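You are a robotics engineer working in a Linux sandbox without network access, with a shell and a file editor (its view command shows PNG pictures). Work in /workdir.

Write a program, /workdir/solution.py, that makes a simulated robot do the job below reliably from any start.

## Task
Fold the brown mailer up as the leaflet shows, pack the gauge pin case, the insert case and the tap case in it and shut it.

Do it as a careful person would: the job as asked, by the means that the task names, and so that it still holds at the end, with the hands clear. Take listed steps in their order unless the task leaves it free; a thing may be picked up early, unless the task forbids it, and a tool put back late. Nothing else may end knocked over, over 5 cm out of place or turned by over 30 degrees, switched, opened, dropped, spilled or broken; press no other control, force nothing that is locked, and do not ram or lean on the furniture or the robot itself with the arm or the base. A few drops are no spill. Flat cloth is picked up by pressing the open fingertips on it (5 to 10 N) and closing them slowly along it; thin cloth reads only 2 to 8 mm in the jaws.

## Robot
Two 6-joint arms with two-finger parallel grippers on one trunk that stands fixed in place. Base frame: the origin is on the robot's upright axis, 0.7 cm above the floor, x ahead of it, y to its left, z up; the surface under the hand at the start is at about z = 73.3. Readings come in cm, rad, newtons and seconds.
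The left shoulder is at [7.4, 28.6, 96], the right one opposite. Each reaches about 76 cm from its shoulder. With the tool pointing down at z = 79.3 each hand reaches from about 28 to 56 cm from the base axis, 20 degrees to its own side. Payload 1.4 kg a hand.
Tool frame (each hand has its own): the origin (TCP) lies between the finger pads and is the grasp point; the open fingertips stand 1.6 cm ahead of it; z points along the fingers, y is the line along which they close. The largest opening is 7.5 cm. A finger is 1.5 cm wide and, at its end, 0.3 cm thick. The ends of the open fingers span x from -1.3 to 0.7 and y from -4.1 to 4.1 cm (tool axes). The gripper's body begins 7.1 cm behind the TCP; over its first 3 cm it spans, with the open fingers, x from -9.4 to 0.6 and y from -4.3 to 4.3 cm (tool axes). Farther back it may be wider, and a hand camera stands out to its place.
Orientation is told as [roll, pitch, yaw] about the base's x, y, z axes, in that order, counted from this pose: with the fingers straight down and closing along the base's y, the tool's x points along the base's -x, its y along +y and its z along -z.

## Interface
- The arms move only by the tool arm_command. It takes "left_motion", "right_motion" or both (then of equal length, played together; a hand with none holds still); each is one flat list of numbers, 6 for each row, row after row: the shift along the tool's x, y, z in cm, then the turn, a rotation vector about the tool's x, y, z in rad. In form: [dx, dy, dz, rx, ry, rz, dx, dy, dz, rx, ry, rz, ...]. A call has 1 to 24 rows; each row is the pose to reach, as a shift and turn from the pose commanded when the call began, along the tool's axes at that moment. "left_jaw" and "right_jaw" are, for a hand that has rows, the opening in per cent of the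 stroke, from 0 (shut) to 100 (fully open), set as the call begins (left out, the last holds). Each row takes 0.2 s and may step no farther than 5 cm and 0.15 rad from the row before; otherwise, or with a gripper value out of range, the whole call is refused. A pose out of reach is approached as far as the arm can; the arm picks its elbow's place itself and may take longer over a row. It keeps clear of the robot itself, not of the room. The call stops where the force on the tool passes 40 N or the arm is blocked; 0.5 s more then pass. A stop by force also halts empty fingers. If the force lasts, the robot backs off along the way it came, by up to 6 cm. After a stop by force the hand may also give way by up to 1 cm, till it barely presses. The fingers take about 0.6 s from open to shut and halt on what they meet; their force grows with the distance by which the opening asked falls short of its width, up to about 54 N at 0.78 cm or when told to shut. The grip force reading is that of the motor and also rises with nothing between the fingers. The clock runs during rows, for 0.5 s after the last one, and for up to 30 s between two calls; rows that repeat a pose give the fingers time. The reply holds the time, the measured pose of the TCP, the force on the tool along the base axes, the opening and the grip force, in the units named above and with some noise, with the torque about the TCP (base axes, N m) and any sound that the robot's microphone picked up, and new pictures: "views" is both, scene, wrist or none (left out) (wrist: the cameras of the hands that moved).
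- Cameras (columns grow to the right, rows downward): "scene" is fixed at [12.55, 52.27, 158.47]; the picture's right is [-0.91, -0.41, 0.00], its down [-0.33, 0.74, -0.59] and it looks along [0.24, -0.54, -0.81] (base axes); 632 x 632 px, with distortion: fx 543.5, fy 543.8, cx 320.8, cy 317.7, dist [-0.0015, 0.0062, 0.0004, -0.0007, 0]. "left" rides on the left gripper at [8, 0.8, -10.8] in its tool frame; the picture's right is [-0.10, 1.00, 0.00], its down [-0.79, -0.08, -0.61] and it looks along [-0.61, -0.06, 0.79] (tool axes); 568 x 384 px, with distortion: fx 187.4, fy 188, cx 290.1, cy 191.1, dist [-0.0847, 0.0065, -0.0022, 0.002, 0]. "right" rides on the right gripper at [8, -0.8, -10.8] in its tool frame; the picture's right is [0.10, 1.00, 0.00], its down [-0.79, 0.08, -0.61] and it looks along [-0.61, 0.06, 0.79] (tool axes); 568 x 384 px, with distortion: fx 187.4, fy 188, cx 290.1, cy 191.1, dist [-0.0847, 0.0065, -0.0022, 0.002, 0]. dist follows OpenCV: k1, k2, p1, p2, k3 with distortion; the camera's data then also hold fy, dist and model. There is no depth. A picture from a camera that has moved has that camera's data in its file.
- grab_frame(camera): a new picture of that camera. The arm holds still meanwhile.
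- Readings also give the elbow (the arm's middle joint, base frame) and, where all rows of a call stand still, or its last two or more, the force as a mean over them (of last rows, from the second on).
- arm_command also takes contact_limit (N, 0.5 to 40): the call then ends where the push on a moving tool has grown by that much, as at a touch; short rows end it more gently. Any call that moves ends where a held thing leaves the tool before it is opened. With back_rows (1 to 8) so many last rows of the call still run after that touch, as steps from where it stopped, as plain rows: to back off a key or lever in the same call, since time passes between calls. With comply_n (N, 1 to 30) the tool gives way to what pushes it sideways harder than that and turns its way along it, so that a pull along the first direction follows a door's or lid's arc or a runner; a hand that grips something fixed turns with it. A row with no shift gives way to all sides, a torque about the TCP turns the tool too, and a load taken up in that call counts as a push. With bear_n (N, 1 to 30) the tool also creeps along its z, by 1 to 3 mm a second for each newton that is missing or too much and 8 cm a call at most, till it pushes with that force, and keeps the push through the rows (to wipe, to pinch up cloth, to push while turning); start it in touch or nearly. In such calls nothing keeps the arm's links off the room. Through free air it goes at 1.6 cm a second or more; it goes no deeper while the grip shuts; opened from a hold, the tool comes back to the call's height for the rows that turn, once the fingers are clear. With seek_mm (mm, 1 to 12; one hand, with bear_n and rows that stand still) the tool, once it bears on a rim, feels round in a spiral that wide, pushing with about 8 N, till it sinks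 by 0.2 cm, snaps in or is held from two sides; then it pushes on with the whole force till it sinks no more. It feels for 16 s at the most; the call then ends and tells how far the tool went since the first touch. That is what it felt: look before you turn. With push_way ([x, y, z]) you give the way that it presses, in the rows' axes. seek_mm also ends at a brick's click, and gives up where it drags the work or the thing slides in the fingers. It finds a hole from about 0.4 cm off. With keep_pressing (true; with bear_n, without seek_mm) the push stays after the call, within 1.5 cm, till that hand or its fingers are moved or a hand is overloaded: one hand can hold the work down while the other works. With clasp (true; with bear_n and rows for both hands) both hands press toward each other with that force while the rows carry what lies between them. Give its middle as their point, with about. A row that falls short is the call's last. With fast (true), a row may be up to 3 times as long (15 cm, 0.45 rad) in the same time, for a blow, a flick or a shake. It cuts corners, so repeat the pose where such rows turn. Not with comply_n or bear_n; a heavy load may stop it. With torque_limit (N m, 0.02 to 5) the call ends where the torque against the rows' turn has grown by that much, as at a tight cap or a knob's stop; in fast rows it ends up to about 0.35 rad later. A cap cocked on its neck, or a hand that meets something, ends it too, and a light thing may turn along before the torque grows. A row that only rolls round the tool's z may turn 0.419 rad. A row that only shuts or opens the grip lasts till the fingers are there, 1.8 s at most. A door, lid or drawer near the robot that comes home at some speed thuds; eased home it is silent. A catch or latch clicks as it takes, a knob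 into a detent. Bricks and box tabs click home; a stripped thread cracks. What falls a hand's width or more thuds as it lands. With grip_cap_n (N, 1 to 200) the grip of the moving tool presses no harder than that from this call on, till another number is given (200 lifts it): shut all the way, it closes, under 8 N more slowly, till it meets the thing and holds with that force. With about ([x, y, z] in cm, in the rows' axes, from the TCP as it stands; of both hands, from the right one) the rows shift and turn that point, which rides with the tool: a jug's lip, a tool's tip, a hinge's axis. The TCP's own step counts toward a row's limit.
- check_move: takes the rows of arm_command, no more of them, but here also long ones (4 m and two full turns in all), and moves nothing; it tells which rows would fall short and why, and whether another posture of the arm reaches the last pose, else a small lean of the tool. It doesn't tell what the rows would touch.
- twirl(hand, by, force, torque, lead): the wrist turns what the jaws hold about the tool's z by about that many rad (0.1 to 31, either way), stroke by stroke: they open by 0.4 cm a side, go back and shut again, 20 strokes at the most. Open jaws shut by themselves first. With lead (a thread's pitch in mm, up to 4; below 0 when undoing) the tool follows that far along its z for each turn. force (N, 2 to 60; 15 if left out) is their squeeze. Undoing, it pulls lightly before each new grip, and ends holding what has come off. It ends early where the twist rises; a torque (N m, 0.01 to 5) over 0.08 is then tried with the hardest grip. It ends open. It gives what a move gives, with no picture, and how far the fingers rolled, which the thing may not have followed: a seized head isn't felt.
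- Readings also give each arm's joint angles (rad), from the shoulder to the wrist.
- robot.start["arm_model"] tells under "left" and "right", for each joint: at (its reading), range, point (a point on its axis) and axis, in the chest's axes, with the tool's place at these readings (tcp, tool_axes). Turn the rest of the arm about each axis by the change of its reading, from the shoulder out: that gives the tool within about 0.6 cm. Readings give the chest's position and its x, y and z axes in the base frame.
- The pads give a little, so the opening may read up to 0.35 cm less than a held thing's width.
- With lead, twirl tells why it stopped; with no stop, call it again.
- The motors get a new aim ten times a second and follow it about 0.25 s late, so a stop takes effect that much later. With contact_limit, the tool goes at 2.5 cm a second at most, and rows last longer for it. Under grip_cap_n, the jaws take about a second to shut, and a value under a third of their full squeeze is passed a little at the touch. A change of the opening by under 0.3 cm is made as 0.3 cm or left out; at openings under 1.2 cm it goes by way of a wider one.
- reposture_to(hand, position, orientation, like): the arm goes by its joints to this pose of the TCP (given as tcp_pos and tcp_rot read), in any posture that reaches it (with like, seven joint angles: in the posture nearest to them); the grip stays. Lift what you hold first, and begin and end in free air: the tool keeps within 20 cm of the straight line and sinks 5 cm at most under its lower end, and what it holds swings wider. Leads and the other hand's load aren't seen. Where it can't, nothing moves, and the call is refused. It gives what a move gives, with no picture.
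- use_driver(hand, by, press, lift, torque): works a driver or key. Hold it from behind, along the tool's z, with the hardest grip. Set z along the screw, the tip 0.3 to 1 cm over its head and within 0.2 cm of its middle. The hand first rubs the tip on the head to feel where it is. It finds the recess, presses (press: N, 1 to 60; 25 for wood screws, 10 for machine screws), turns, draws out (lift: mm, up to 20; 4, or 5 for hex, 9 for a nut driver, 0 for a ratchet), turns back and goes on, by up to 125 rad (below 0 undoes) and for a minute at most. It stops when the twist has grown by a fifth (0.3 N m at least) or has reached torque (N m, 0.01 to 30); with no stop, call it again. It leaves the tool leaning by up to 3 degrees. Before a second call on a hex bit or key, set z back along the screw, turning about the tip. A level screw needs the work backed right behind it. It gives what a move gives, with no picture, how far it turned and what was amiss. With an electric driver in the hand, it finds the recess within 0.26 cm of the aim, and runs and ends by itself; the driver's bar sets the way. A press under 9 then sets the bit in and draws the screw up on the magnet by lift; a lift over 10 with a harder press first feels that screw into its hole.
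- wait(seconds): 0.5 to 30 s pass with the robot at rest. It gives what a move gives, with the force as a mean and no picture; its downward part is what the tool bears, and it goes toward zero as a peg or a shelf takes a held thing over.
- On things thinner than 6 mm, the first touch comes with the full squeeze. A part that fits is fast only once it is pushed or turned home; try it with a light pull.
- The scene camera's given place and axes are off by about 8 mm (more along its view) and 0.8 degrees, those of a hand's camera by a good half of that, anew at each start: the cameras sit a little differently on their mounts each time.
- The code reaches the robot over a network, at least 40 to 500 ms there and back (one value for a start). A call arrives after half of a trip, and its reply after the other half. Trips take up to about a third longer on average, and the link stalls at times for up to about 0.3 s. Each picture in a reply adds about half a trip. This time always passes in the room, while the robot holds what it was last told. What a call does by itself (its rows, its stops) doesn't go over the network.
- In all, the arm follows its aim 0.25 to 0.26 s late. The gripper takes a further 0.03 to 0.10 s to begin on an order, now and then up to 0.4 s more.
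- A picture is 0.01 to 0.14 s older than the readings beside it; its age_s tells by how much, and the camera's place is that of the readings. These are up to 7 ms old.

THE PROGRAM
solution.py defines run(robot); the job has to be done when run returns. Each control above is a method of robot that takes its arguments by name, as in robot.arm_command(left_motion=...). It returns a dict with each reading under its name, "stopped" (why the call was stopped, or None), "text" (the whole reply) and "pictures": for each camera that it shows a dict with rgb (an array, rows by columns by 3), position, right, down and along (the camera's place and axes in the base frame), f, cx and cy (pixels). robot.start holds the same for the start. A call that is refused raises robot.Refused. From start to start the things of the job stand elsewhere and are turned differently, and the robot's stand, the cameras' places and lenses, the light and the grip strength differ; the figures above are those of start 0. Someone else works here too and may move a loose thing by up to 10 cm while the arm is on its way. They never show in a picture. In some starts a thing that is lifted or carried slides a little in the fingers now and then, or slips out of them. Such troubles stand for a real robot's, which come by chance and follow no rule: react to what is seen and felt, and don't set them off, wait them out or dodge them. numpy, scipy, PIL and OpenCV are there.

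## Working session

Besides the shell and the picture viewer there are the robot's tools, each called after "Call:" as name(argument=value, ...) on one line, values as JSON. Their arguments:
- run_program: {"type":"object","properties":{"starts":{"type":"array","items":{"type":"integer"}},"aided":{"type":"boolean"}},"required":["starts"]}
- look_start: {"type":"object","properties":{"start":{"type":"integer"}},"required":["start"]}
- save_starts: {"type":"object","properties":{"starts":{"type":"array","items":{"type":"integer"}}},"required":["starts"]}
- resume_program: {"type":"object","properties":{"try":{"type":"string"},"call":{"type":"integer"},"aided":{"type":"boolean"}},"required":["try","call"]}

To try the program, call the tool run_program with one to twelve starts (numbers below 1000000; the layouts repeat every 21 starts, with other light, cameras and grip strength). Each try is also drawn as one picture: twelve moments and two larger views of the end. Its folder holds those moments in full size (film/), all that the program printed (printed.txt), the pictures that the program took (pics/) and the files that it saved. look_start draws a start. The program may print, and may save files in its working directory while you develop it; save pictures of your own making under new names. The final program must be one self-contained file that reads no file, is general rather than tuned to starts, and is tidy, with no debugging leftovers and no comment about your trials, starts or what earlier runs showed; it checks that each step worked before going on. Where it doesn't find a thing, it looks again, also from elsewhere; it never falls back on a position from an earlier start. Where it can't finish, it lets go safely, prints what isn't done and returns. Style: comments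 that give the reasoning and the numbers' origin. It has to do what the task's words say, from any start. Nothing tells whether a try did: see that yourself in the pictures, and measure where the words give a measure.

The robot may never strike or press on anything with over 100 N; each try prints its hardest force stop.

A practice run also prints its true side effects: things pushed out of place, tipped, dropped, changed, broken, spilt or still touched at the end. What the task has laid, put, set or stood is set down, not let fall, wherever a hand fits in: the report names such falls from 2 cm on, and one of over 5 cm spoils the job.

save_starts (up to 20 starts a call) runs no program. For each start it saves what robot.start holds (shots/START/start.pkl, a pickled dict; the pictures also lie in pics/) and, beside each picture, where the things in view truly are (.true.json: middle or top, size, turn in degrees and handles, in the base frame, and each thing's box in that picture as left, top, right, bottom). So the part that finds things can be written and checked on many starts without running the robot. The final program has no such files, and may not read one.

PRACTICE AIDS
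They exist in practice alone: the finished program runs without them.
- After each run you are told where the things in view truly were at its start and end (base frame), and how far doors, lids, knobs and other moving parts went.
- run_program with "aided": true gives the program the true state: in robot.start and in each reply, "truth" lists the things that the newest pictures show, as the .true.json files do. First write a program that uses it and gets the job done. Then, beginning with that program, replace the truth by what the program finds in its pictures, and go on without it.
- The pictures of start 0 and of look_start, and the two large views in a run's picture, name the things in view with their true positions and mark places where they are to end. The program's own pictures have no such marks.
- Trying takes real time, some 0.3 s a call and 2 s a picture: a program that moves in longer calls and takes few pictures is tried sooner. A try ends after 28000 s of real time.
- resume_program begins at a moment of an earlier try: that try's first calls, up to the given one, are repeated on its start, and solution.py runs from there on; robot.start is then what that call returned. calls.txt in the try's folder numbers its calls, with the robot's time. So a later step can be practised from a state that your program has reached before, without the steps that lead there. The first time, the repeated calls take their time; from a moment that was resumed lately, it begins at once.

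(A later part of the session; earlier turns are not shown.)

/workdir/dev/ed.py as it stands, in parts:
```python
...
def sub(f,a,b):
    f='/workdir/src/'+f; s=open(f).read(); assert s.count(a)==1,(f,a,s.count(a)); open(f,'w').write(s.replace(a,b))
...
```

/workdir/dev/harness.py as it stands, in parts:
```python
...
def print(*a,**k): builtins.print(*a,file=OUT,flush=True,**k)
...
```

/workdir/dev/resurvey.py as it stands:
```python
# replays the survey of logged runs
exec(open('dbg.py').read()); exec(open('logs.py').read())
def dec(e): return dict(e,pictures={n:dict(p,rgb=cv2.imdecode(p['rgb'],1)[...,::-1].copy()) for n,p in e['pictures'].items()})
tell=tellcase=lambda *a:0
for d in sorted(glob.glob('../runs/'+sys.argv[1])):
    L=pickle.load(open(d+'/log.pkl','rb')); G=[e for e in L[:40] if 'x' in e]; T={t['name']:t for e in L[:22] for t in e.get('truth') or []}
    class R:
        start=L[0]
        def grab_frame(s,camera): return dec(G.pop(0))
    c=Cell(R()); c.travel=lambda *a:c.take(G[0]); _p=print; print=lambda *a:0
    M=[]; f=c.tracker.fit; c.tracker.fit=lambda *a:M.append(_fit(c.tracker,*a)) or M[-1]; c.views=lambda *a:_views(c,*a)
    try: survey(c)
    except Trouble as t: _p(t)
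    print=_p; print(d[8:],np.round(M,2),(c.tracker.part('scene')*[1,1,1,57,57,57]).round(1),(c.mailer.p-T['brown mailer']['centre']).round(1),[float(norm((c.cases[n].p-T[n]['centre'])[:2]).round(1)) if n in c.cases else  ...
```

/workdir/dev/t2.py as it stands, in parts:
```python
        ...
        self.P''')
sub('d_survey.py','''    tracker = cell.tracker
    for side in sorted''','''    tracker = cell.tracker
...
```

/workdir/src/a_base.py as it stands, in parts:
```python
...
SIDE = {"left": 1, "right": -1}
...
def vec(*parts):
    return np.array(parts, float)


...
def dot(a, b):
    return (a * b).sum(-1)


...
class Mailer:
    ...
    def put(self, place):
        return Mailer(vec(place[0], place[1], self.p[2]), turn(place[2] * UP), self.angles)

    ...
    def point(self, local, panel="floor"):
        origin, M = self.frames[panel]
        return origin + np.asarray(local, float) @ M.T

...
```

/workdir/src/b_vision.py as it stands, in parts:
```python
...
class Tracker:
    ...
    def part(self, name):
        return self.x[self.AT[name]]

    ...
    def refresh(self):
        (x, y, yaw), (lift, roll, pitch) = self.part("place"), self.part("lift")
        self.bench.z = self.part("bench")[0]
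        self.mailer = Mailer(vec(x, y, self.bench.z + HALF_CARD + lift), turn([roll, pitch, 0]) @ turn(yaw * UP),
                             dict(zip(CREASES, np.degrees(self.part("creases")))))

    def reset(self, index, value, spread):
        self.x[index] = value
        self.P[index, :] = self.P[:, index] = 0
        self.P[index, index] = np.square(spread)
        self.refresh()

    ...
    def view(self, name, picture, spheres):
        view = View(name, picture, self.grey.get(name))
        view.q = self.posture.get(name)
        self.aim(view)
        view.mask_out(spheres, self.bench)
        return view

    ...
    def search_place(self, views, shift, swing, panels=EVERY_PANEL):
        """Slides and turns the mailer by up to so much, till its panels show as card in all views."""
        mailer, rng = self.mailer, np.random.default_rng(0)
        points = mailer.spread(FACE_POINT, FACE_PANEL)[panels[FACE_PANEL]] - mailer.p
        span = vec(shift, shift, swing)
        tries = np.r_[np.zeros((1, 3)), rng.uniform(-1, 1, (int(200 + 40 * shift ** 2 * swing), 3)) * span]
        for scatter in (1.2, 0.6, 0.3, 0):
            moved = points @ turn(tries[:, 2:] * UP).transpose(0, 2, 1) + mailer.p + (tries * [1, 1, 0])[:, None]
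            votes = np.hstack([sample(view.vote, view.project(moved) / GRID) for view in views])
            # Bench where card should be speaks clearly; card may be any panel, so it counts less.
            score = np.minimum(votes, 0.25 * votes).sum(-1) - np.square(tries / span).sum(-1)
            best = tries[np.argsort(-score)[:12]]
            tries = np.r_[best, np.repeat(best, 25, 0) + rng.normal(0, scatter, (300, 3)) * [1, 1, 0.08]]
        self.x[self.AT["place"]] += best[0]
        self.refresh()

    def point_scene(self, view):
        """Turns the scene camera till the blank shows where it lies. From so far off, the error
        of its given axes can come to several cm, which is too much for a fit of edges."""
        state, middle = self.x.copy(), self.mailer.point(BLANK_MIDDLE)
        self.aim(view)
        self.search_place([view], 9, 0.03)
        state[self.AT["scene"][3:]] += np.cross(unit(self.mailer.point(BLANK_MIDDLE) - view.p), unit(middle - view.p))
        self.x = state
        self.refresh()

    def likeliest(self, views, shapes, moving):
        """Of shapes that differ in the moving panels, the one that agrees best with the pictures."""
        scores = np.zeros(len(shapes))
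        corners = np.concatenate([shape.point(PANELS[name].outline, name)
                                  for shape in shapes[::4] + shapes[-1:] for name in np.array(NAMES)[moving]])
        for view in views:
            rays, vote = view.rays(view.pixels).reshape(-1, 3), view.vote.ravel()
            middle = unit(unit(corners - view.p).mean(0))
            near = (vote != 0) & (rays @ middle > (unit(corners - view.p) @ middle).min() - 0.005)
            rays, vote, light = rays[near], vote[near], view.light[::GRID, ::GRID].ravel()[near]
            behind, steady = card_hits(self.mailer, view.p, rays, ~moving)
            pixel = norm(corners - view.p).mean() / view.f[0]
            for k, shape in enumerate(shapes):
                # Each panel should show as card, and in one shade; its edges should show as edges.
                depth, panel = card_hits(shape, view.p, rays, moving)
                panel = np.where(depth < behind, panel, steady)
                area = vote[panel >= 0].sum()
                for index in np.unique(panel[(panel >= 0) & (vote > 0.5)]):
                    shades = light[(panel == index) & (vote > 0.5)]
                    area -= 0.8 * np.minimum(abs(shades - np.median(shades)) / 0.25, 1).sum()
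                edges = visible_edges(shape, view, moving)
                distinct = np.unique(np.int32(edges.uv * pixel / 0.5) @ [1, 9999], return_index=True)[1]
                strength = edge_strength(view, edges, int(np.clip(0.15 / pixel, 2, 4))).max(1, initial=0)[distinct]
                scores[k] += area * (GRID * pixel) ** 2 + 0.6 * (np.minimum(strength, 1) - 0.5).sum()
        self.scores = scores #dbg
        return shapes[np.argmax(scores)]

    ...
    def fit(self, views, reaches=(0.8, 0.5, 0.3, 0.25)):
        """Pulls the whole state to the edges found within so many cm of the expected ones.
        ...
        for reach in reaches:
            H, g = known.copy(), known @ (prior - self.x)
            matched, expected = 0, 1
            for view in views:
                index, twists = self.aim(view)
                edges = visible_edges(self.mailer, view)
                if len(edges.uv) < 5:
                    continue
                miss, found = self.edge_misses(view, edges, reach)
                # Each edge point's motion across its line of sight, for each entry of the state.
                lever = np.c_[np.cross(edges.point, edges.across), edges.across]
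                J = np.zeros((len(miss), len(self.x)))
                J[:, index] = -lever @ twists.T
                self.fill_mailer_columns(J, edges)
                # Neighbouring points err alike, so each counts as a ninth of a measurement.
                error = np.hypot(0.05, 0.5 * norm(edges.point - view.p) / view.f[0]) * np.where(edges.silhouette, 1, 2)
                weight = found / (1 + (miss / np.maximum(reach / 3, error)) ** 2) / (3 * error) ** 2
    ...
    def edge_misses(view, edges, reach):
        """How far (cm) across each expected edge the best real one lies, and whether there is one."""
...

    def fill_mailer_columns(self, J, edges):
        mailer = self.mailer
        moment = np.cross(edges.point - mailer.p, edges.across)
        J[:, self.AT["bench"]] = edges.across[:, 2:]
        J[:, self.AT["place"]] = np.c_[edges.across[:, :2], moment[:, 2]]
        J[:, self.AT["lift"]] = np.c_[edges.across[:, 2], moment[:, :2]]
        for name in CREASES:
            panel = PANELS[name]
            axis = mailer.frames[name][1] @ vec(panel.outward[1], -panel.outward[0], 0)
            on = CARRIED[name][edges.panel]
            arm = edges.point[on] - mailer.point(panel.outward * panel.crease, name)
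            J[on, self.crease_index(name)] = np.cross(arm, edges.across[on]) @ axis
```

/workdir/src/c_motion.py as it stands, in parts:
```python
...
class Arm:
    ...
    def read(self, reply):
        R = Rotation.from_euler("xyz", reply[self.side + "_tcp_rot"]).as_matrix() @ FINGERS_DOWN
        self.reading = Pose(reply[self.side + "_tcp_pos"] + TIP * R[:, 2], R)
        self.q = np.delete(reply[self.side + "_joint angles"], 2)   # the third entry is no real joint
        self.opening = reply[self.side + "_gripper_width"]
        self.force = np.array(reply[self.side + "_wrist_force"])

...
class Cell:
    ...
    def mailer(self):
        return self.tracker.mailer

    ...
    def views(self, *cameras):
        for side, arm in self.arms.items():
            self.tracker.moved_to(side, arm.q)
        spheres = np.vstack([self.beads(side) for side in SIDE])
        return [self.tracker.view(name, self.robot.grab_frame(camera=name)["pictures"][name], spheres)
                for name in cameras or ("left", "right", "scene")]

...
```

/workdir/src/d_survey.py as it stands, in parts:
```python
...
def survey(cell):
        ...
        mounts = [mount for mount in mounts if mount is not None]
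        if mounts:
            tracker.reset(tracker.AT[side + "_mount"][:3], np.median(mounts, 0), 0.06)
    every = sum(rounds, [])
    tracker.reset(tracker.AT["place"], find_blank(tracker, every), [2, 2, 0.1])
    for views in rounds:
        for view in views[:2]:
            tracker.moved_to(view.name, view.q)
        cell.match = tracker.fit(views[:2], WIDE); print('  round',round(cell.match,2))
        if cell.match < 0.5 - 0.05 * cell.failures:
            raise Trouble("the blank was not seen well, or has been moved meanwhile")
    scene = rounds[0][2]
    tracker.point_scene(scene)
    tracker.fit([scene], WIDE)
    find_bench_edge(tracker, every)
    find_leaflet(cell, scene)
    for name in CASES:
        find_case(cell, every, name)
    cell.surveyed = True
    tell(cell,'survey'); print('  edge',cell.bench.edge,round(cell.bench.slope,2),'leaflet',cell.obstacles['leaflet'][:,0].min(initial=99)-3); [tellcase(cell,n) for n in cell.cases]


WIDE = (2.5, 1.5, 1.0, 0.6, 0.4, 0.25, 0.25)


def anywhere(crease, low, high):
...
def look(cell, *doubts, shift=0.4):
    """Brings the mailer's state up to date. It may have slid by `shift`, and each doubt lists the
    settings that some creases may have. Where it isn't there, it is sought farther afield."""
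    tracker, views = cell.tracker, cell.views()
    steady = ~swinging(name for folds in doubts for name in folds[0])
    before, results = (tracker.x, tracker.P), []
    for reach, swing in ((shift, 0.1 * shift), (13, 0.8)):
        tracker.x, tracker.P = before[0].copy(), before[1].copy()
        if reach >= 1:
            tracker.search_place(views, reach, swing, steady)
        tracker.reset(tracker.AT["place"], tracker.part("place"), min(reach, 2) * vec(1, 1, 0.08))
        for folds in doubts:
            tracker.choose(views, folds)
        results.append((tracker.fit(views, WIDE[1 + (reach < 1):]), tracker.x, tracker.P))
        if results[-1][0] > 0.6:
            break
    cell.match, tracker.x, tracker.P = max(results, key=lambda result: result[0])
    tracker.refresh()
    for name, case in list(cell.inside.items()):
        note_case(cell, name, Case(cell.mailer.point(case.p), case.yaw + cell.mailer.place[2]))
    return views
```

View /workdir/tmp/a.png

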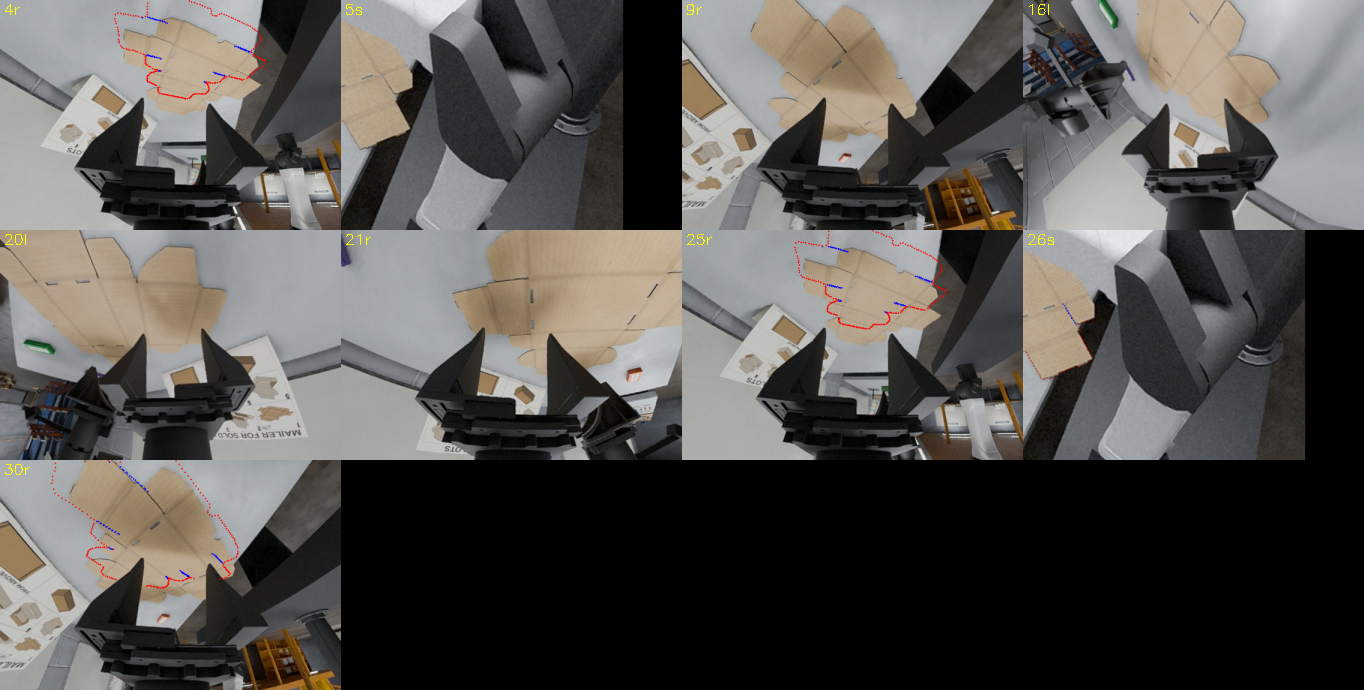

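```bash
cd /workdir/dev; cat ed.py; cat dbg.py; sed -n 55,160p ../src/b_vision.py
```

```text
import re
def sub(f,a,b):
    f='/workdir/src/'+f; s=open(f).read(); assert s.count(a)==1,(f,a,s.count(a)); open(f,'w').write(s.replace(a,b))
def redef(f,name,text):
    "replace a top-level def or a method"
    f='/workdir/src/'+f; s=open(f).read(); m=re.search(r'^( *)def '+name+r'\(',s,re.M); ind=m.group(1)
    e=re.search(r'\n+(?= {0,%d}\S)|\n*\Z'%len(ind),s[m.end():]); open(f,'w').write(s[:m.start()]+text.strip('\n')+s[m.end()+e.start():])
# exec'd: gives c restored from a dry or real run's mark: D=folder, K=mark
exec(open('env.py').read())
from common import load
_o=os.getcwd(); os.chdir('/workdir/tmp'); exec(open('/workdir/dev/harness.py').read()); os.chdir(_o); del print
def state(D,K=None):
    if not D.startswith('d'): r=D.split('_'); D=glob.glob(f'../runs/{int(r[0]):03d}_start'+(r[1] if r[1:] else '*'))[0]
    else: D='../tmp/'+D
    class R: start=load(3)[0]
    c=Cell(R); M=pickle.load(open(D+'/marks.pkl','rb')); restore(c,M[K or max(M)]); return c
def why(c,side,keys,first=FINGER_BEADS):
    q,room=joints_for(side,*stacked(keys))
    print(' room',room, 'ease',ease(c,side,*stacked(keys)))
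    for sp,k,qq in zip(swept(side,keys),keys,q):
        s=sp[first:]; D=np.c_[k.mailer.distance(s[:,:3]),s[:,2]-c.bench.z]-s[:,3:]; i,j=np.unravel_index(D.argmin(),D.shape)
        print('  ',np.degrees(qq).round(),round(D.min(),1),i+first,(NAMES+['bench'])[j],'chest',chest_gap(sp).round(1),'leaf',gap_between(sp,c.obstacles['leaflet']).round(1),'other',gap_between(sp,c.beads(OTHER[side])).round(1))
    def rays(self, uv):
        flat = ((uv - self.centre) / self.f).reshape(-1, 1, 2)
        xy = cv2.undistortPointsIter(flat, np.eye(3), self.dist, None, None, (cv2.TERM_CRITERIA_COUNT, 12, 0))
        return unit(np.c_[xy[:, 0], np.ones(len(xy))] @ self.R.T).reshape(uv.shape[:-1] + (3,))

    def on_level(self, rays, z):
        """Where rays meet the level z; very far off if they don't."""
        return self.p + rays * ((z - self.p[2]) / np.minimum(rays[..., 2:], -1e-3))

    def footprint(self, point):
        """How long a stretch of a level surface one pixel covers there."""
        return norm(point - self.p) ** 2 / (self.f[0] * max(self.p[2] - point[2], 1))

    def mask_out(self, spheres, bench):
        """Marks what the robot hides, and weighs each pixel: +1 card, -1 no card, 0 unknown."""
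        self.grid = self.rays(self.pixels)
        offset = spheres[:, :3] - self.p
        far, radius = norm(offset), spheres[:, 3] + 0.4 + 0.012 * norm(offset)
        seen = (far > radius + 0.5) & (offset @ self.R[:, 2] > 1)
        limit = np.sqrt(1 - (radius[seen] / far[seen]) ** 2)
        self.clear = np.float32(~(self.grid @ unit(offset[seen]).T > limit).any(-1))
        vote = np.clip(4 * self.card[::GRID, ::GRID] - 2, -1, 1)
        # Beyond the bench much is brown: the floor, pallets, the leaflet's drawings.
        vote[(vote > 0) & ~bench.holds(self.on_level(self.grid, bench.z))] *= 0.1
        self.vote = vote * self.clear * (self.light[::GRID, ::GRID] > 3.3)


def outline_samples():
    """Points every 6 mm along the cut edges and creases: place, outward normal, panel, is-crease."""
    rows = []
    for index, (name, panel) in enumerate(PANELS.items()):
        children = [k for k, child in enumerate(PANELS.values()) if child.parent == name]
        for a, b in zip(panel.outline, np.roll(panel.outline, -1, 0)):
            along = unit(b - a)
            outward = np.cross(along, UP)
            for at in np.arange(0.3, norm(b - a) - 0.15, 0.6):
                point = a + along * at
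                x, y, _ = np.int32((point + 0.3 * outward) * 10 + 300)
                if not PANEL_MASKS[children, y, x].any():
                    rows.append((*point, *outward, index, abs(point @ panel.outward - panel.crease) < 0.01))
    rows = np.array(rows)
    return rows[:, :3], rows[:, 3:6], rows[:, 6].astype(int), rows[:, 7] > 0


def carried_by(crease):
    """Which panels swing with a crease."""
    def hangs_on(name):
        return name == crease or (name is not None and hangs_on(PANELS[name].parent))
    return np.array([hangs_on(name) for name in NAMES])


EDGE_POINT, EDGE_OUT, EDGE_PANEL, EDGE_IS_CREASE = outline_samples()
FACE_POINT, FACE_PANEL = (EDGE_POINT - 0.4 * EDGE_OUT)[::2], EDGE_PANEL[::2]
CARRIED = {name: carried_by(name) for name in CREASES}
EVERY_PANEL = np.ones(len(NAMES), bool)


def swinging(creases):
    return np.any([~EVERY_PANEL] + [CARRIED[name] for name in creases], 0)


def card_hits(mailer, origin, rays, panels=EVERY_PANEL):
    """How far each ray goes before it meets one of the panels, and which."""
    depth, panel = np.full(len(rays), np.inf), np.full(len(rays), -1)
    for k in np.flatnonzero(panels):
        start, way = (origin - mailer.origins[k]) @ mailer.axes[k], rays @ mailer.axes[k]
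        far = -start[2] / (way[:, 2] + 1e-12)
        x, y = np.clip((start[:2] + way[:, :2] * far[:, None]) * 10 + 300.5, 0, 599).astype(int).T
        hit = PANEL_MASKS[k, y, x] & (far > 0) & (far < depth)
        depth[hit], panel[hit] = far[hit], k
    return depth, panel


Edges = namedtuple("Edges", "point uv normal across panel silhouette")


def visible_edges(mailer, view, panels=EVERY_PANEL):
    """The mailer's edges as a camera should see them."""
    angle = np.array([0] + [mailer.angles[name] for name in CREASES])[EDGE_PANEL]
    keep = panels[EDGE_PANEL] & (~EDGE_IS_CREASE | (abs(angle) > 30))
    panel = EDGE_PANEL[keep]
    M = mailer.axes[panel]
    point = mailer.spread(EDGE_POINT[keep], panel)
    outward = np.einsum("nij,nj->ni", M, EDGE_OUT[keep])
    face, along, sight = M[:, :, 2], np.cross(M[:, :, 2], outward), unit(point - view.p)
    across = unit(np.cross(along, sight))
    across *= np.sign((across * outward).sum(-1, keepdims=True))
    # A cut edge shows by its outer corner, a crease where the card's near face ends.
    corner = np.where(EDGE_IS_CREASE[keep], -(face * sight).sum(-1), (face * across).sum(-1))
    far = norm(point - view.p)
    depth = card_hits(mailer, view.p, np.r_[sight, unit(point + 0.55 * across - view.p)])[0]
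    point = point + HALF_CARD * np.sign(corner)[:, None] * face
    uv = view.project(point)
    tangent = view.project(point + 0.05 * along) - uv
    normal = unit(tangent[:, ::-1] * [1, -1])
    normal *= np.sign(((view.project(point + 0.05 * across) - uv) * normal).sum(-1, keepdims=True))
    seen = (depth[:len(far)] > far - 0.25) & (sample(view.clear, uv / GRID) > 0.99) & (sight @ view.R[:, 2] > 0.4)
    return Edges(*(part[seen] for part in (point, uv, normal, across, panel, np.isinf(depth[len(far):]))))


def edge_strength(view, edges, reach):
    """How much like the expected edge the picture looks, pixel by pixel across each edge."""
    steps = np.arange(-reach - 1, reach + 2)
    line = edges.uv[:, None] + steps[:, None] * edges.normal[:, None]
    aside = 2.0 * edges.normal[:, None, ::-1] * [1, -1]
    uv = np.stack([line - aside, line, line + aside])
```

```bash
cd /workdir/dev; cat ../src/c_motion.py
```

```text
# ------------------------------------------------------------------ moving

# The joints are springs with friction. Each stops short of its aim by LAG (rad) and gives way
# by 1 rad for STIFFNESS (N cm), so aims are set ahead by the lag and by the load to be borne.
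LAG = vec(5.5, 20, 14, 14, 13.5, 13) / 1000
STIFFNESS = vec(8000, 8000, 8000, 1200, 1000, 1000)
FINGERS_DOWN = np.diag([-1.0, 1.0, -1.0])
CHEST_LOW, CHEST_HIGH = vec(-10, -42, 84), vec(16, 42, 89.5)
ARM_GAP = 2.0   # the robot refuses to bring its arms much nearer to each other than this


def between(a, b, share):
    return Pose(a.p + (b.p - a.p) * share, a.R @ turn(turn_of(a.R.T @ b.R) * share),
                a.push + (b.push - a.push) * share, a.twist + (b.twist - a.twist) * share)


def apart(a, b):
    return norm(a.p - b.p), norm(turn_of(a.R.T @ b.R))


def shifted(pose, by):
    return Pose(pose.p + by, pose.R)


def gap_between(spheres, others):
    centres = spheres[..., :3]
    square = dot(centres, centres)[..., None] - 2 * centres @ others[:, :3].T + dot(others[:, :3], others[:, :3])
    return ((np.sqrt(abs(square)) - others[:, 3]).min(-1, initial=99) - spheres[..., 3]).min(-1)


def card_gap(spheres, mailer):
    return (mailer.distance(spheres[..., :3]).min(-1) - spheres[..., 3]).min(-1, initial=99)


def chest_gap(spheres):
    return (norm(spheres[..., :3] - np.clip(spheres[..., :3], CHEST_LOW, CHEST_HIGH)) - spheres[..., 3]).min(-1)


class Arm:
    """What one arm reads, where it is wanted, and what it has been told for that."""

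    def __init__(self, side, reply):
        self.side = side
        self.read(reply)
        self.told = self.goal = self.reading
        self.loaded = self.q.copy()
        self.heading = np.zeros(6)
        self.lead = np.array([-LAG, LAG])
        self.load = np.zeros((0, 4))   # beads of a case in the jaws, in the tip's axes
        self.case = None               # its name, and the slant of the grip
        self.anchor = None             # where the hand took hold of the mailer

    def read(self, reply):
        R = Rotation.from_euler("xyz", reply[self.side + "_tcp_rot"]).as_matrix() @ FINGERS_DOWN
        self.reading = Pose(reply[self.side + "_tcp_pos"] + TIP * R[:, 2], R)
        self.q = np.delete(reply[self.side + "_joint angles"], 2)   # the third entry is no real joint
        self.opening = reply[self.side + "_gripper_width"]
        self.force = np.array(reply[self.side + "_wrist_force"])

    def ahead(self):
        return self.lead.mean(0) + self.heading * (self.lead[1] - self.lead[0]) / 2

    def aim_for(self, goal, offset):
        """The pose to command next so that the hand truly comes to the goal."""
        q, room = joints_for(self.side, goal.p, goal.R)
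        if room < -0.03:
            raise Trouble(f"the {self.side} hand cannot reach {goal.p.round()}")
        loaded = q - offset + jacobian(self.side, q).T @ np.r_[goal.push, goal.twist] / STIFFNESS
        self.heading = np.clip(self.heading + (loaded - self.loaded) / 0.003, -1, 1)
        self.loaded, self.goal = loaded, goal
        return Pose(*chain(self.side, np.clip(loaded + self.ahead(), Q_LOW + 0.01, Q_HIGH - 0.01))[:2])

    def learn(self, in_the_open):
        """Corrects the lead by what is still missing after a move. A miss too large for friction means
        a touch; in the open it means that the robot, after a stop, counts from a pose of its own."""
        miss = self.loaded - self.q
        if abs(miss).max() < 0.03:
            self.lead += 0.8 * miss * [self.heading < -0.9, self.heading > 0.9]
            middle = np.clip(self.lead.mean(0), -0.025, 0.025)
            half = np.clip((self.lead[1] - self.lead[0]) / 2, 0.5 * LAG, 1.8 * LAG)
            self.lead = np.array([middle - half, middle + half])
        elif in_the_open:
            self.lead = np.array([-LAG, LAG])
            self.told = Pose(*chain(self.side, self.q + self.ahead())[:2])


class Cell:
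    """The robot together with what is known of its surroundings."""

    def __init__(self, robot):
        self.robot = robot
        self.arms = {side: Arm(side, robot.start) for side in SIDE}
        self.tracker = Tracker(robot.start, {side: arm.reading for side, arm in self.arms.items()})
        self.bench = self.tracker.bench
        self.obstacles = {"leaflet": np.zeros((0, 4))}
        self.cases, self.inside = {}, {}
        self.free = np.ones(PLAN.shape[:2], bool)   # where on the bench things may lie
        self.match = 0.0                            # how much of the mailer's outline the last look found
        self.surveyed = False
        self.clicks = 0
        self.failures = 0                           # of the step in hand
        self.take(robot.start)

    @property
    def mailer(self):
        return self.tracker.mailer

    def take(self, reply):
        self.reply = reply
        self.clicks += "click" in reply["text"]
        for side, arm in self.arms.items():
            arm.read(reply)

    def joints(self, side):
        return self.arms[side].q + self.tracker.offset(side)

    def pose(self, side):
        """Where the hand truly is, as far as is known."""
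        return Pose(*chain(side, self.joints(side))[:2])

    def beads(self, side):
        return arm_beads(side, self.joints(side), self.arms[side].opening)

    def views(self, *cameras):
        for side, arm in self.arms.items():
            self.tracker.moved_to(side, arm.q)
        spheres = np.vstack([self.beads(side) for side in SIDE])
        return [self.tracker.view(name, self.robot.grab_frame(camera=name)["pictures"][name], spheres)
                for name in cameras or ("left", "right", "scene")]

    def move(self, paths, speed=5.0, jaws=None, **options):
        """Takes hands along straight lines through their lists of poses, in step, at so many
        cm/s (a radian counts as 14 cm). jaws gives openings in cm. False if the robot stopped."""
        jaws = jaws or {}
        legs = max(len(path) for path in paths.values())
        aims = {side: [self.arms[side].told] for side in paths}
        for leg in range(legs):
            ends = {side: (self.arms[side].goal, path[min(leg, len(path) - 1)]) for side, path in paths.items()}
            length = max(max(apart(a, b)[0] + 0.3 * norm(a.push - b.push), 14 * apart(a, b)[1])
                         for a, b in ends.values())
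            count = int(length / (0.2 * speed)) + 1
            for share in np.arange(1, count + 1) / count:
                steps = {side: (aims[side][-1], self.arms[side].aim_for(between(a, b, share), self.tracker.offset(side)))
                         for side, (a, b) in ends.items()}
                # A row may step 5 cm and 0.15 rad at most.
                parts = int(max(max(apart(a, b)[0] / 4.5, apart(a, b)[1] / 0.135) for a, b in steps.values())) + 1
                for side, (a, b) in steps.items():
                    aims[side] += [between(a, b, k / parts) for k in range(1, parts + 1)]
        aims = {side: rows[1:] for side, rows in aims.items()}
        while any(aims.values()):
            # Rotation vectors get ambiguous near half a turn, so a call turns by 2 rad at most.
            count = min([24] + [k for side, rows in aims.items() for k, row in enumerate(rows[:24])
                                if apart(self.arms[side].told, row)[1] > 2])
            if not self.send({side: rows[:count] for side, rows in aims.items()}, jaws, options):
                return False
            aims, jaws = {side: rows[count:] for side, rows in aims.items()}, {}
        return True

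    def send(self, aims, jaws, options):
        call = {side + "_jaw": float(np.clip(100 * opening / STROKE, 0, 100)) for side, opening in jaws.items()}
        for side, rows in aims.items():
            p, R = self.arms[side].told[:2]
            call[side + "_motion"] = [float(v) for row in rows for v in np.r_[
                (row.p - TIP * row.R[:, 2] - p + TIP * R[:, 2]) @ R, turn_of(R.T @ row.R)]]
        try:
            self.take(self.robot.arm_command(**call, **options))
        except self.robot.Refused as refusal:
            raise Trouble(f"a move was refused: {refusal}") from refusal
        # A row that falls short ends the call, and the robot counts on from as far as it got.
        short = re.search(r"(\w+) hand out of reach.*?row (\d+)(?:.*?short by ([\d.]+) cm)?", self.reply["text"])
        for side, rows in aims.items():
            arm = self.arms[side]
            before, arm.told = [arm.told, *rows[:short and int(short[2])]][-2:]
            if short and short[1] == side:
                missing = float(short[3] or 99) + 0.01
                arm.told = between(arm.told, before, missing / max(apart(arm.told, before)[0], missing))
            if self.reply["stopped"]:
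                arm.told = arm.reading
            if short or self.reply["stopped"]:
                arm.goal, arm.loaded = self.pose(side), arm.q
        return not (short or self.reply["stopped"])

    def grip(self, side, opening, **options):
        """Sets the jaws and gives them a second."""
        self.move({side: [self.arms[side].goal] * 4}, jaws={side: opening}, **options)
        return self.arms[side].opening

    def wait(self, seconds):
        self.take(self.robot.wait(seconds=seconds))

    def settle(self, *sides, within=0.12):
        """Works off what friction has left of a move through free air."""
        for attempt in range(4):
            off = [side for side in sides if apart(self.pose(side), self.arms[side].goal)[0] > within]
            for side in off:
                arm = self.arms[side]
                arm.learn(self.clearance(side, self.joints(side), arm.opening) > 2)
                wanted = joints_for(side, *arm.goal[:2])[0] - self.tracker.offset(side)
                arm.heading = np.where(abs(wanted - arm.q) > 0.002, np.sign(wanted - arm.q), arm.heading)
                arm.loaded = wanted
            if not off:
                return
            self.move({side: [self.arms[side].goal] * 2 for side in off})

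    def clearance(self, side, q, opening):
        """The least gap between an arm at the postures q and all else."""
        spheres = arm_beads(side, q, opening, self.arms[side].load)
        others = np.vstack([self.beads(OTHER[side]) + [0, 0, 0, ARM_GAP - 1.5], *self.obstacles.values()])
        return np.min([chest_gap(spheres), gap_between(spheres, others), self.work_gap(spheres, self.mailer)], 0)

    def bench_gap(self, spheres):
        return (spheres[..., 2] - spheres[..., 3]).min(-1) - self.bench.z

    def work_gap(self, spheres, mailer):
        return np.minimum(self.bench_gap(spheres), card_gap(spheres, mailer))

    def route(self, side, start, end, opening, berth=2.5):
        """Postures from start to end that keep a berth from everything, except next to the two ends."""
        tight = self.clearance(side, np.array([start, end]), opening)

        def line(a, b, step=0.035):
            return np.linspace(a, b, int(norm((a - b) * [1, 1, 1, 0.6, 0.5, 0.3]) / step) + 2)

        def free(a, b):
            for q in (line(a, b, 0.15), line(a, b)):
                need = np.minimum(tight[0] + 2 * berth * norm(q - start), tight[1] + 2 * berth * norm(q - end)) - 0.4
                if (self.clearance(side, q, opening) < np.minimum(need, berth)).any():
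                    return False
            return True

        # Two trees of free straight lines grow from the ends till one line joins them. A branch
        # either swings the joints or just shifts the hand, which is the way out of a narrow spot.
        rng = np.random.default_rng(0)
        trees, way = ([[start]], [[end]]), [start, end] if free(start, end) else None
        for attempt in range(500):
            if way:
                break
            own, other = trees[attempt % 2], trees[1 - attempt % 2]
            branch = own[rng.integers(len(own))]
            toward = (PARKED, (start + end) / 2)[rng.integers(2)]
            q = branch[-1] + (toward - branch[-1]) * rng.random() + rng.normal(0, rng.uniform(0.05, 0.45), 6)
            if rng.random() < 0.4:
                p, R = chain(side, branch[-1])[:2]
                q = joints_for(side, p + rng.normal(0, 3, 3), R)[0]
            q = np.clip(q, Q_LOW + 0.08, Q_HIGH - 0.08)
            if free(branch[-1], q):
                own.append(branch + [q])
                partner = min(other, key=lambda known: norm(known[-1] - q))
                if free(q, partner[-1]):
                    way = (own[-1] + partner[::-1])[::1 - 2 * (attempt % 2)]
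        if not way and berth > 1:
            return self.route(side, start, end, opening, berth - 0.8)
        if not way:
            raise Trouble(f"no free way for the {side} hand")
        k = 1
        while k < len(way) - 1:
            if free(way[k - 1], way[k + 1]):
                del way[k]
            else:
                k += 1
        return np.concatenate([line(a, b, 0.06)[1:] for a, b in zip(way, way[1:])])

    def doorstep(self, side, pose, opening):
        """A pose with more room round it than a tight one has, a straight step away."""
        ways = unit([-pose.R[:, 2], *(way for way in itertools.product((-1, 0, 1), (-1, 0, 1), (0, 1)) if any(way))])
        q, room = joints_for(side, pose.p + ways[:, None] * np.linspace(0, 3.5, 6)[:, None], pose.R)
        gaps = np.where(room > 0, self.clearance(side, q, opening), -9)
        best = np.argmax(gaps.mean(1) + 3 * gaps[:, 1:].min(1))
        return shifted(pose, 3.5 * ways[best]) if gaps[best, 0] < min(3, gaps[best, -1] - 0.5) else pose

    def travel(self, side, goal, opening=None):
        """Takes a hand through free air to a pose, around whatever is in the way."""
        arm, here = self.arms[side], self.pose(side)
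        q, room = joints_for(side, goal.p, goal.R)
        if room < 0:
            raise Trouble(f"the {side} hand cannot reach {goal.p.round()}")
        width = max(arm.opening, opening or 0)
        first, last = self.doorstep(side, here, arm.opening), self.doorstep(side, goal, width)
        start, end = (np.clip(joints_for(side, pose.p, pose.R)[0], Q_LOW, Q_HIGH) for pose in (first, last))
        way = chain(side, self.route(side, start, end, width))
        self.tracker.moved_to(side, q - self.tracker.offset(side))
        legs = [([first], 8, {})] * (first is not here)
        legs += [([Pose(p, R) for p, R in zip(way.p, way.R)], 22, {} if opening is None else {side: opening})]
        for path, speed, jaws in legs + [([goal], 8, {})] * (last is not goal):
            if not self.move({side: path}, speed, jaws):
                raise Trouble(f"the {side} hand was stopped on its way")
        self.settle(side, within=0.8)


# A posture high up on the arm's own side, from which its camera overlooks the middle of the bench.
PARKED = joints_for("left", vec(37, 17, 97), axes((0.3, -0.45, -1), (-0.6, 1, 0)))[0]
```

```bash
cd /workdir/dev; grep -n "search_place\|point_scene" ../src/*.py harness.py; (time python3 resurvey.py '06[2]_*') 2>&1 | cut -c1-200; cat > /tmp/e.py <<'EOF'
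exec(open('ed.py').read())
sub('b_vision.py','''        """Slides and turns the mailer by up to so much, till its panels show as card in all views."""''','''        """The place, within so much of the believed one, at which the mailer's panels show as card in all views."""''')
sub('b_vision.py','''        self.x[self.AT["place"]] += best[0]
        self.refresh()
''','''        return self.part("place") + best[0]
''')
s=open('/workdir/src/b_vision.py').read()
a=s.index('    def point_scene'); b=s.index('    def likeliest')
open('/workdir/src/b_vision.py','w').write(s[:a]+s[b:])
sub('b_vision.py','''                miss, found = self.edge_misses(view, edges, reach)''','''                miss, found = (self.edge_misses if reach < 3 else self.area_misses)(view, edges, reach)''')
sub('b_vision.py','''    def fill_mailer_columns(''','''    def area_misses(self, view, edges, reach):
        """The same, from where the whole mailer shows in this view. The error of a camera's given axes
        can come to several cm on the bench, and that far off one edge is mistaken for another."""
        shown = self.mailer.put(self.search_place([view], reach, 0.1 if view.name in SIDE else 0.03))
        points = shown.point((edges.point - self.mailer.p) @ self.mailer.R)
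        return dot(points - edges.point, edges.across), np.ones(len(points), bool)

    def fill_mailer_columns(''')
sub('d_survey.py','''        cell.match = tracker.fit(views[:2], WIDE); print('  round',round(cell.match,2))
        if cell.match < 0.5 - 0.05 * cell.failures:''','''        cell.match = tracker.fit(views[:2], WIDEST if views is rounds[0] else WIDE); print('  round',round(cell.match,2))
        if cell.match < 0.6 - 0.03 * cell.failures:''')
sub('d_survey.py','''    tracker.point_scene(scene)
    tracker.fit([scene], WIDE)''','''    tracker.fit([scene], WIDEST)''')
sub('d_survey.py','''WIDE = (2.5, 1.5, 1.0, 0.6, 0.4, 0.25, 0.25)
''','''WIDE = (2.5, 1.5, 1.0, 0.6, 0.4, 0.25, 0.25)
WIDEST = (9.0, *WIDE)
''')
sub('d_survey.py','''        if reach >= 1:
            tracker.search_place(views, reach, swing, steady)
        tracker.reset(tracker.AT["place"], tracker.part("place"), min(reach, 2) * vec(1, 1, 0.08))''','''        tracker.refresh()
        place = tracker.search_place(views, reach, swing, steady) if reach >= 1 else tracker.part("place")
        tracker.reset(tracker.AT["place"], place, min(reach, 2) * vec(1, 1, 0.08))''')
EOF
python3 /tmp/e.py;  (time python3 resurvey.py '06[2]_*') 2>&1 | cut -c1-200
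```

```text
../src/b_vision.py:314:    def search_place(self, views, shift, swing, panels=EVERY_PANEL):
../src/b_vision.py:330:    def point_scene(self, view):
../src/b_vision.py:335:        self.search_place([view], 9, 0.03)
../src/d_survey.py:195:    tracker.point_scene(scene)
../src/d_survey.py:221:            tracker.search_place(views, reach, swing, steady)
062_start104 [0.96 0.95 0.97 0.97 0.91 0.96] [ 0.9  0.2 -0.4  0.2  0.2  0.9] [ 0.1  0.5 -0. ] [0.8, 0.7, 0.6] 75.0
the blank was not seen well, or has been moved meanwhile
062_start105 [0.48] [0. 0. 0. 0. 0. 0.] [ 1.4  0.1 -0.2] [None, None, None] 96.0
062_start107 [0.85 0.79 0.91 0.94 0.96 0.73] [ 0.8  0.2 -0.2  0.  -0.7  1.7] [ 0.1 -0.   0.4] [0.5, 0.6, 0.5] 72.0
062_start108 [0.87 0.94 0.95 0.95 0.97 0.93] [ 0.4  1.3 -1.8  0.5  0.5  0.5] [-0.4  0.1  0.1] [0.5, 0.6, 0.4] 76.0
062_start109 [0.87 0.84 0.88 0.99 0.97 0.97] [-0.9  0.2  0.4 -0.2  0.7  2.6] [0.4 0.4 0.1] [1.9, 1.4, 2.1] 60.0
062_start110 [0.89 0.91 0.93 0.94 0.97 0.96] [ 0.5 -1.5 -0.8 -0.3 -0.4 -0. ] [ 0.2 -0.6  0.2] [0.7, 0.8, 1.1] 80.0
062_start112 [0.95 0.97 0.97 0.98 0.98 0.94] [-0.6 -0.6  0.6 -0.5  0.9 -0.7] [-0.4 -0.5 -0. ] [1.2, 0.4, 1.4] 62.0
062_start114 [0.95 0.91 0.95 0.97 0.94 0.98] [-0.7  1.1 -0.5  0.3  0.5  1.8] [ 0.5  0.6 -0. ] [1.4, 0.7, 1.2] 58.0

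real	0m19.536s
user	0m21.784s
sys	0m0.448s
062_start104 [0.96 0.95 0.97 0.97 0.91 0.97] [ 0.9  0.2 -0.4  0.2  0.2  0.9] [ 0.1  0.5 -0. ] [0.8, 0.7, 0.6] 75.0
062_start105 [0.85 0.91 0.94 0.96 0.95 0.82] [ 1.  -1.1 -0.8 -0.3 -1.4 -1.3] [-1.2 -0.8  0.4] [1.7, 0.9, 2.0] 67.0
062_start107 [0.83 0.8  0.92 0.94 0.96 0.73] [ 0.8  0.3 -0.2 -0.  -0.7  1.7] [ 0.1 -0.   0.4] [0.5, 0.5, 0.5] 72.0
062_start108 [0.87 0.94 0.95 0.95 0.96 0.93] [ 0.2  1.5 -1.7  0.4  0.4  0.4] [-0.4  0.   0.1] [0.5, 0.6, 0.3] 76.0
062_start109 [0.87 0.84 0.88 0.99 0.97 0.97] [-0.6  0.1  0.6 -0.1  0.9  2.5] [0.4 0.4 0.1] [1.9, 1.3, 2.1] 60.0
062_start110 [0.72 0.91 0.94 0.94 0.98 0.96] [ 0.5 -1.5 -0.8 -0.2 -0.4 -0. ] [ 0.2 -0.6  0.1] [0.6, 0.8, 1.0] 80.0
062_start112 [0.95 0.97 0.97 0.98 0.97 0.94] [-0.8 -0.7  0.3 -0.3  0.8 -0.8] [-0.3 -0.5 -0. ] [1.2, 0.3, 1.5] 62.0
062_start114 [0.95 0.91 0.95 0.97 0.94 0.98] [-0.6  1.1 -0.6  0.3  0.6  1.8] [ 0.5  0.6 -0. ] [1.4, 0.7, 1.2] 58.0

real	0m23.492s
user	0m26.320s
sys	0m0.415s
```

```bash
cd /workdir/dev; (python3 resurvey.py '049_*'; python3 resurvey.py '051_*') 2>&1 | cut -c1-150 > /tmp/r1 & (python3 resurvey.py '053_*'; python3 resurvey.py '059_*') 2>&1 | cut -c1-150 >/tmp/r2; wait; cat /tmp/r1 /tmp/r2 | sed 's/\] \[[^]]*\] \[/] [/'
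```

```text
049_start0 [0.9  0.93 0.95 0.95 0.95 0.77] [-1.2 -1.   0.3] [1.9, 1.3, 1.6] 67.0
049_start11 [0.84 0.89 0.86 0.93 0.96 0.94] [-0.5 -0.1 -0.1] [0.6, 0.5, 0.7] 80.0
the blank was not seen well, or has been moved meanwhile
049_start5 [0.6] [-0.3  1.   0.3] [None, None, None] 96.0
049_start7 [0.96 0.94 0.96 0.97 0.97 0.96] [-0.3 -0.4 -0. ] [0.9, 0.5, 1.3] 62.0
051_start1 [0.93 0.91 0.93 0.95 0.96 0.99] [ 0.1  0.2 -0. ] [0.2, 0.5, 0.2] 69.0
051_start2 [0.85 0.85 0.93 0.98 0.96 0.78] [0.2 0.1 0.3] [0.5, 0.4, 0.5] 73.0
051_start4 [0.85 0.83 0.89 0.99 0.98 0.96] [0.3 0.4 0.1] [2.2, 1.6, 1.9] 61.0
051_start7 [0.96 0.95 0.96 0.97 0.96 0.96] [-0.2 -0.4  0. ] [0.9, 0.6, 1.2] 62.0
051_start9 [0.98 0.93 0.94 0.96 0.98 0.98] [ 0.4  0.7 -0.2] [1.6, 0.8, 1.3] 58.0
053_start10 [0.95 0.98 0.93 0.97 0.97 0.97] [-1.1  0.1 -0. ] [0.9, 1.5, 0.9] 69.0
053_start12 [0.94 0.92 0.93 0.97 0.94 0.96] [0.5 0.7 0. ] [0.9, 0.6, 0.6] 71.0
053_start13 [0.91 0.92 0.93 0.98 0.98 0.89] [-1.  -0.4  0.3] [1.6, 0.5, 1.8] 61.0
053_start15 [0.94 0.92 0.92 0.95 0.94 0.93] [-1.5  0.7  0.5] [1.1, 2.1, 1.2] 75.0
053_start16 [0.9  0.78 0.84 0.97 0.83 0.84] [-0.3  0.8  0.5] [1.3, 1.5, 1.5] 69.0
053_start17 [0.91 0.9  0.92 0.94 0.92 0.96] [ 0.9 -0.6 -0. ] [0.9, 1.6, 0.9] 68.0
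053_start6 [0.94 0.96 0.95 0.97 0.96 0.95] [-0.   0.2 -0.3] [0.3, 0.1, 0.1] 66.0
053_start8 [0.83 0.78 0.86 0.85 0.93 0.97] [-1.2 -0.5  0.1] [1.6, None, 1.9] 75.0
059_start1 [0.94 0.91 0.93 0.96 0.95 0.99] [ 0.1  0.2 -0.1] [0.3, 0.6, 0.2] 69.0
059_start10 [0.94 0.97 0.92 0.97 0.96 0.97] [-1.1  0.1 -0. ] [0.9, 1.4, 0.9] 69.0
059_start15 [0.95 0.91 0.93 0.96 0.95 0.94] [-1.5  0.8  0.5] [1.1, 2.1, 1.2] 75.0
059_start18 [0.92 0.95 0.95 0.96 0.94 0.93] [ 0.1 -0.5 -0. ] [1.1, None, 0.9] 68.0
059_start19 [0.81 0.84 0.82 0.93 0.88 0.95] [-0.2  0.3  0.3] [0.6, 0.4, 0.3] 96.0
059_start8 [0.83 0.76 0.87 0.83 0.91 0.96] [-1.2 -0.4  0.1] [1.6, None, 1.6] 75.0
```

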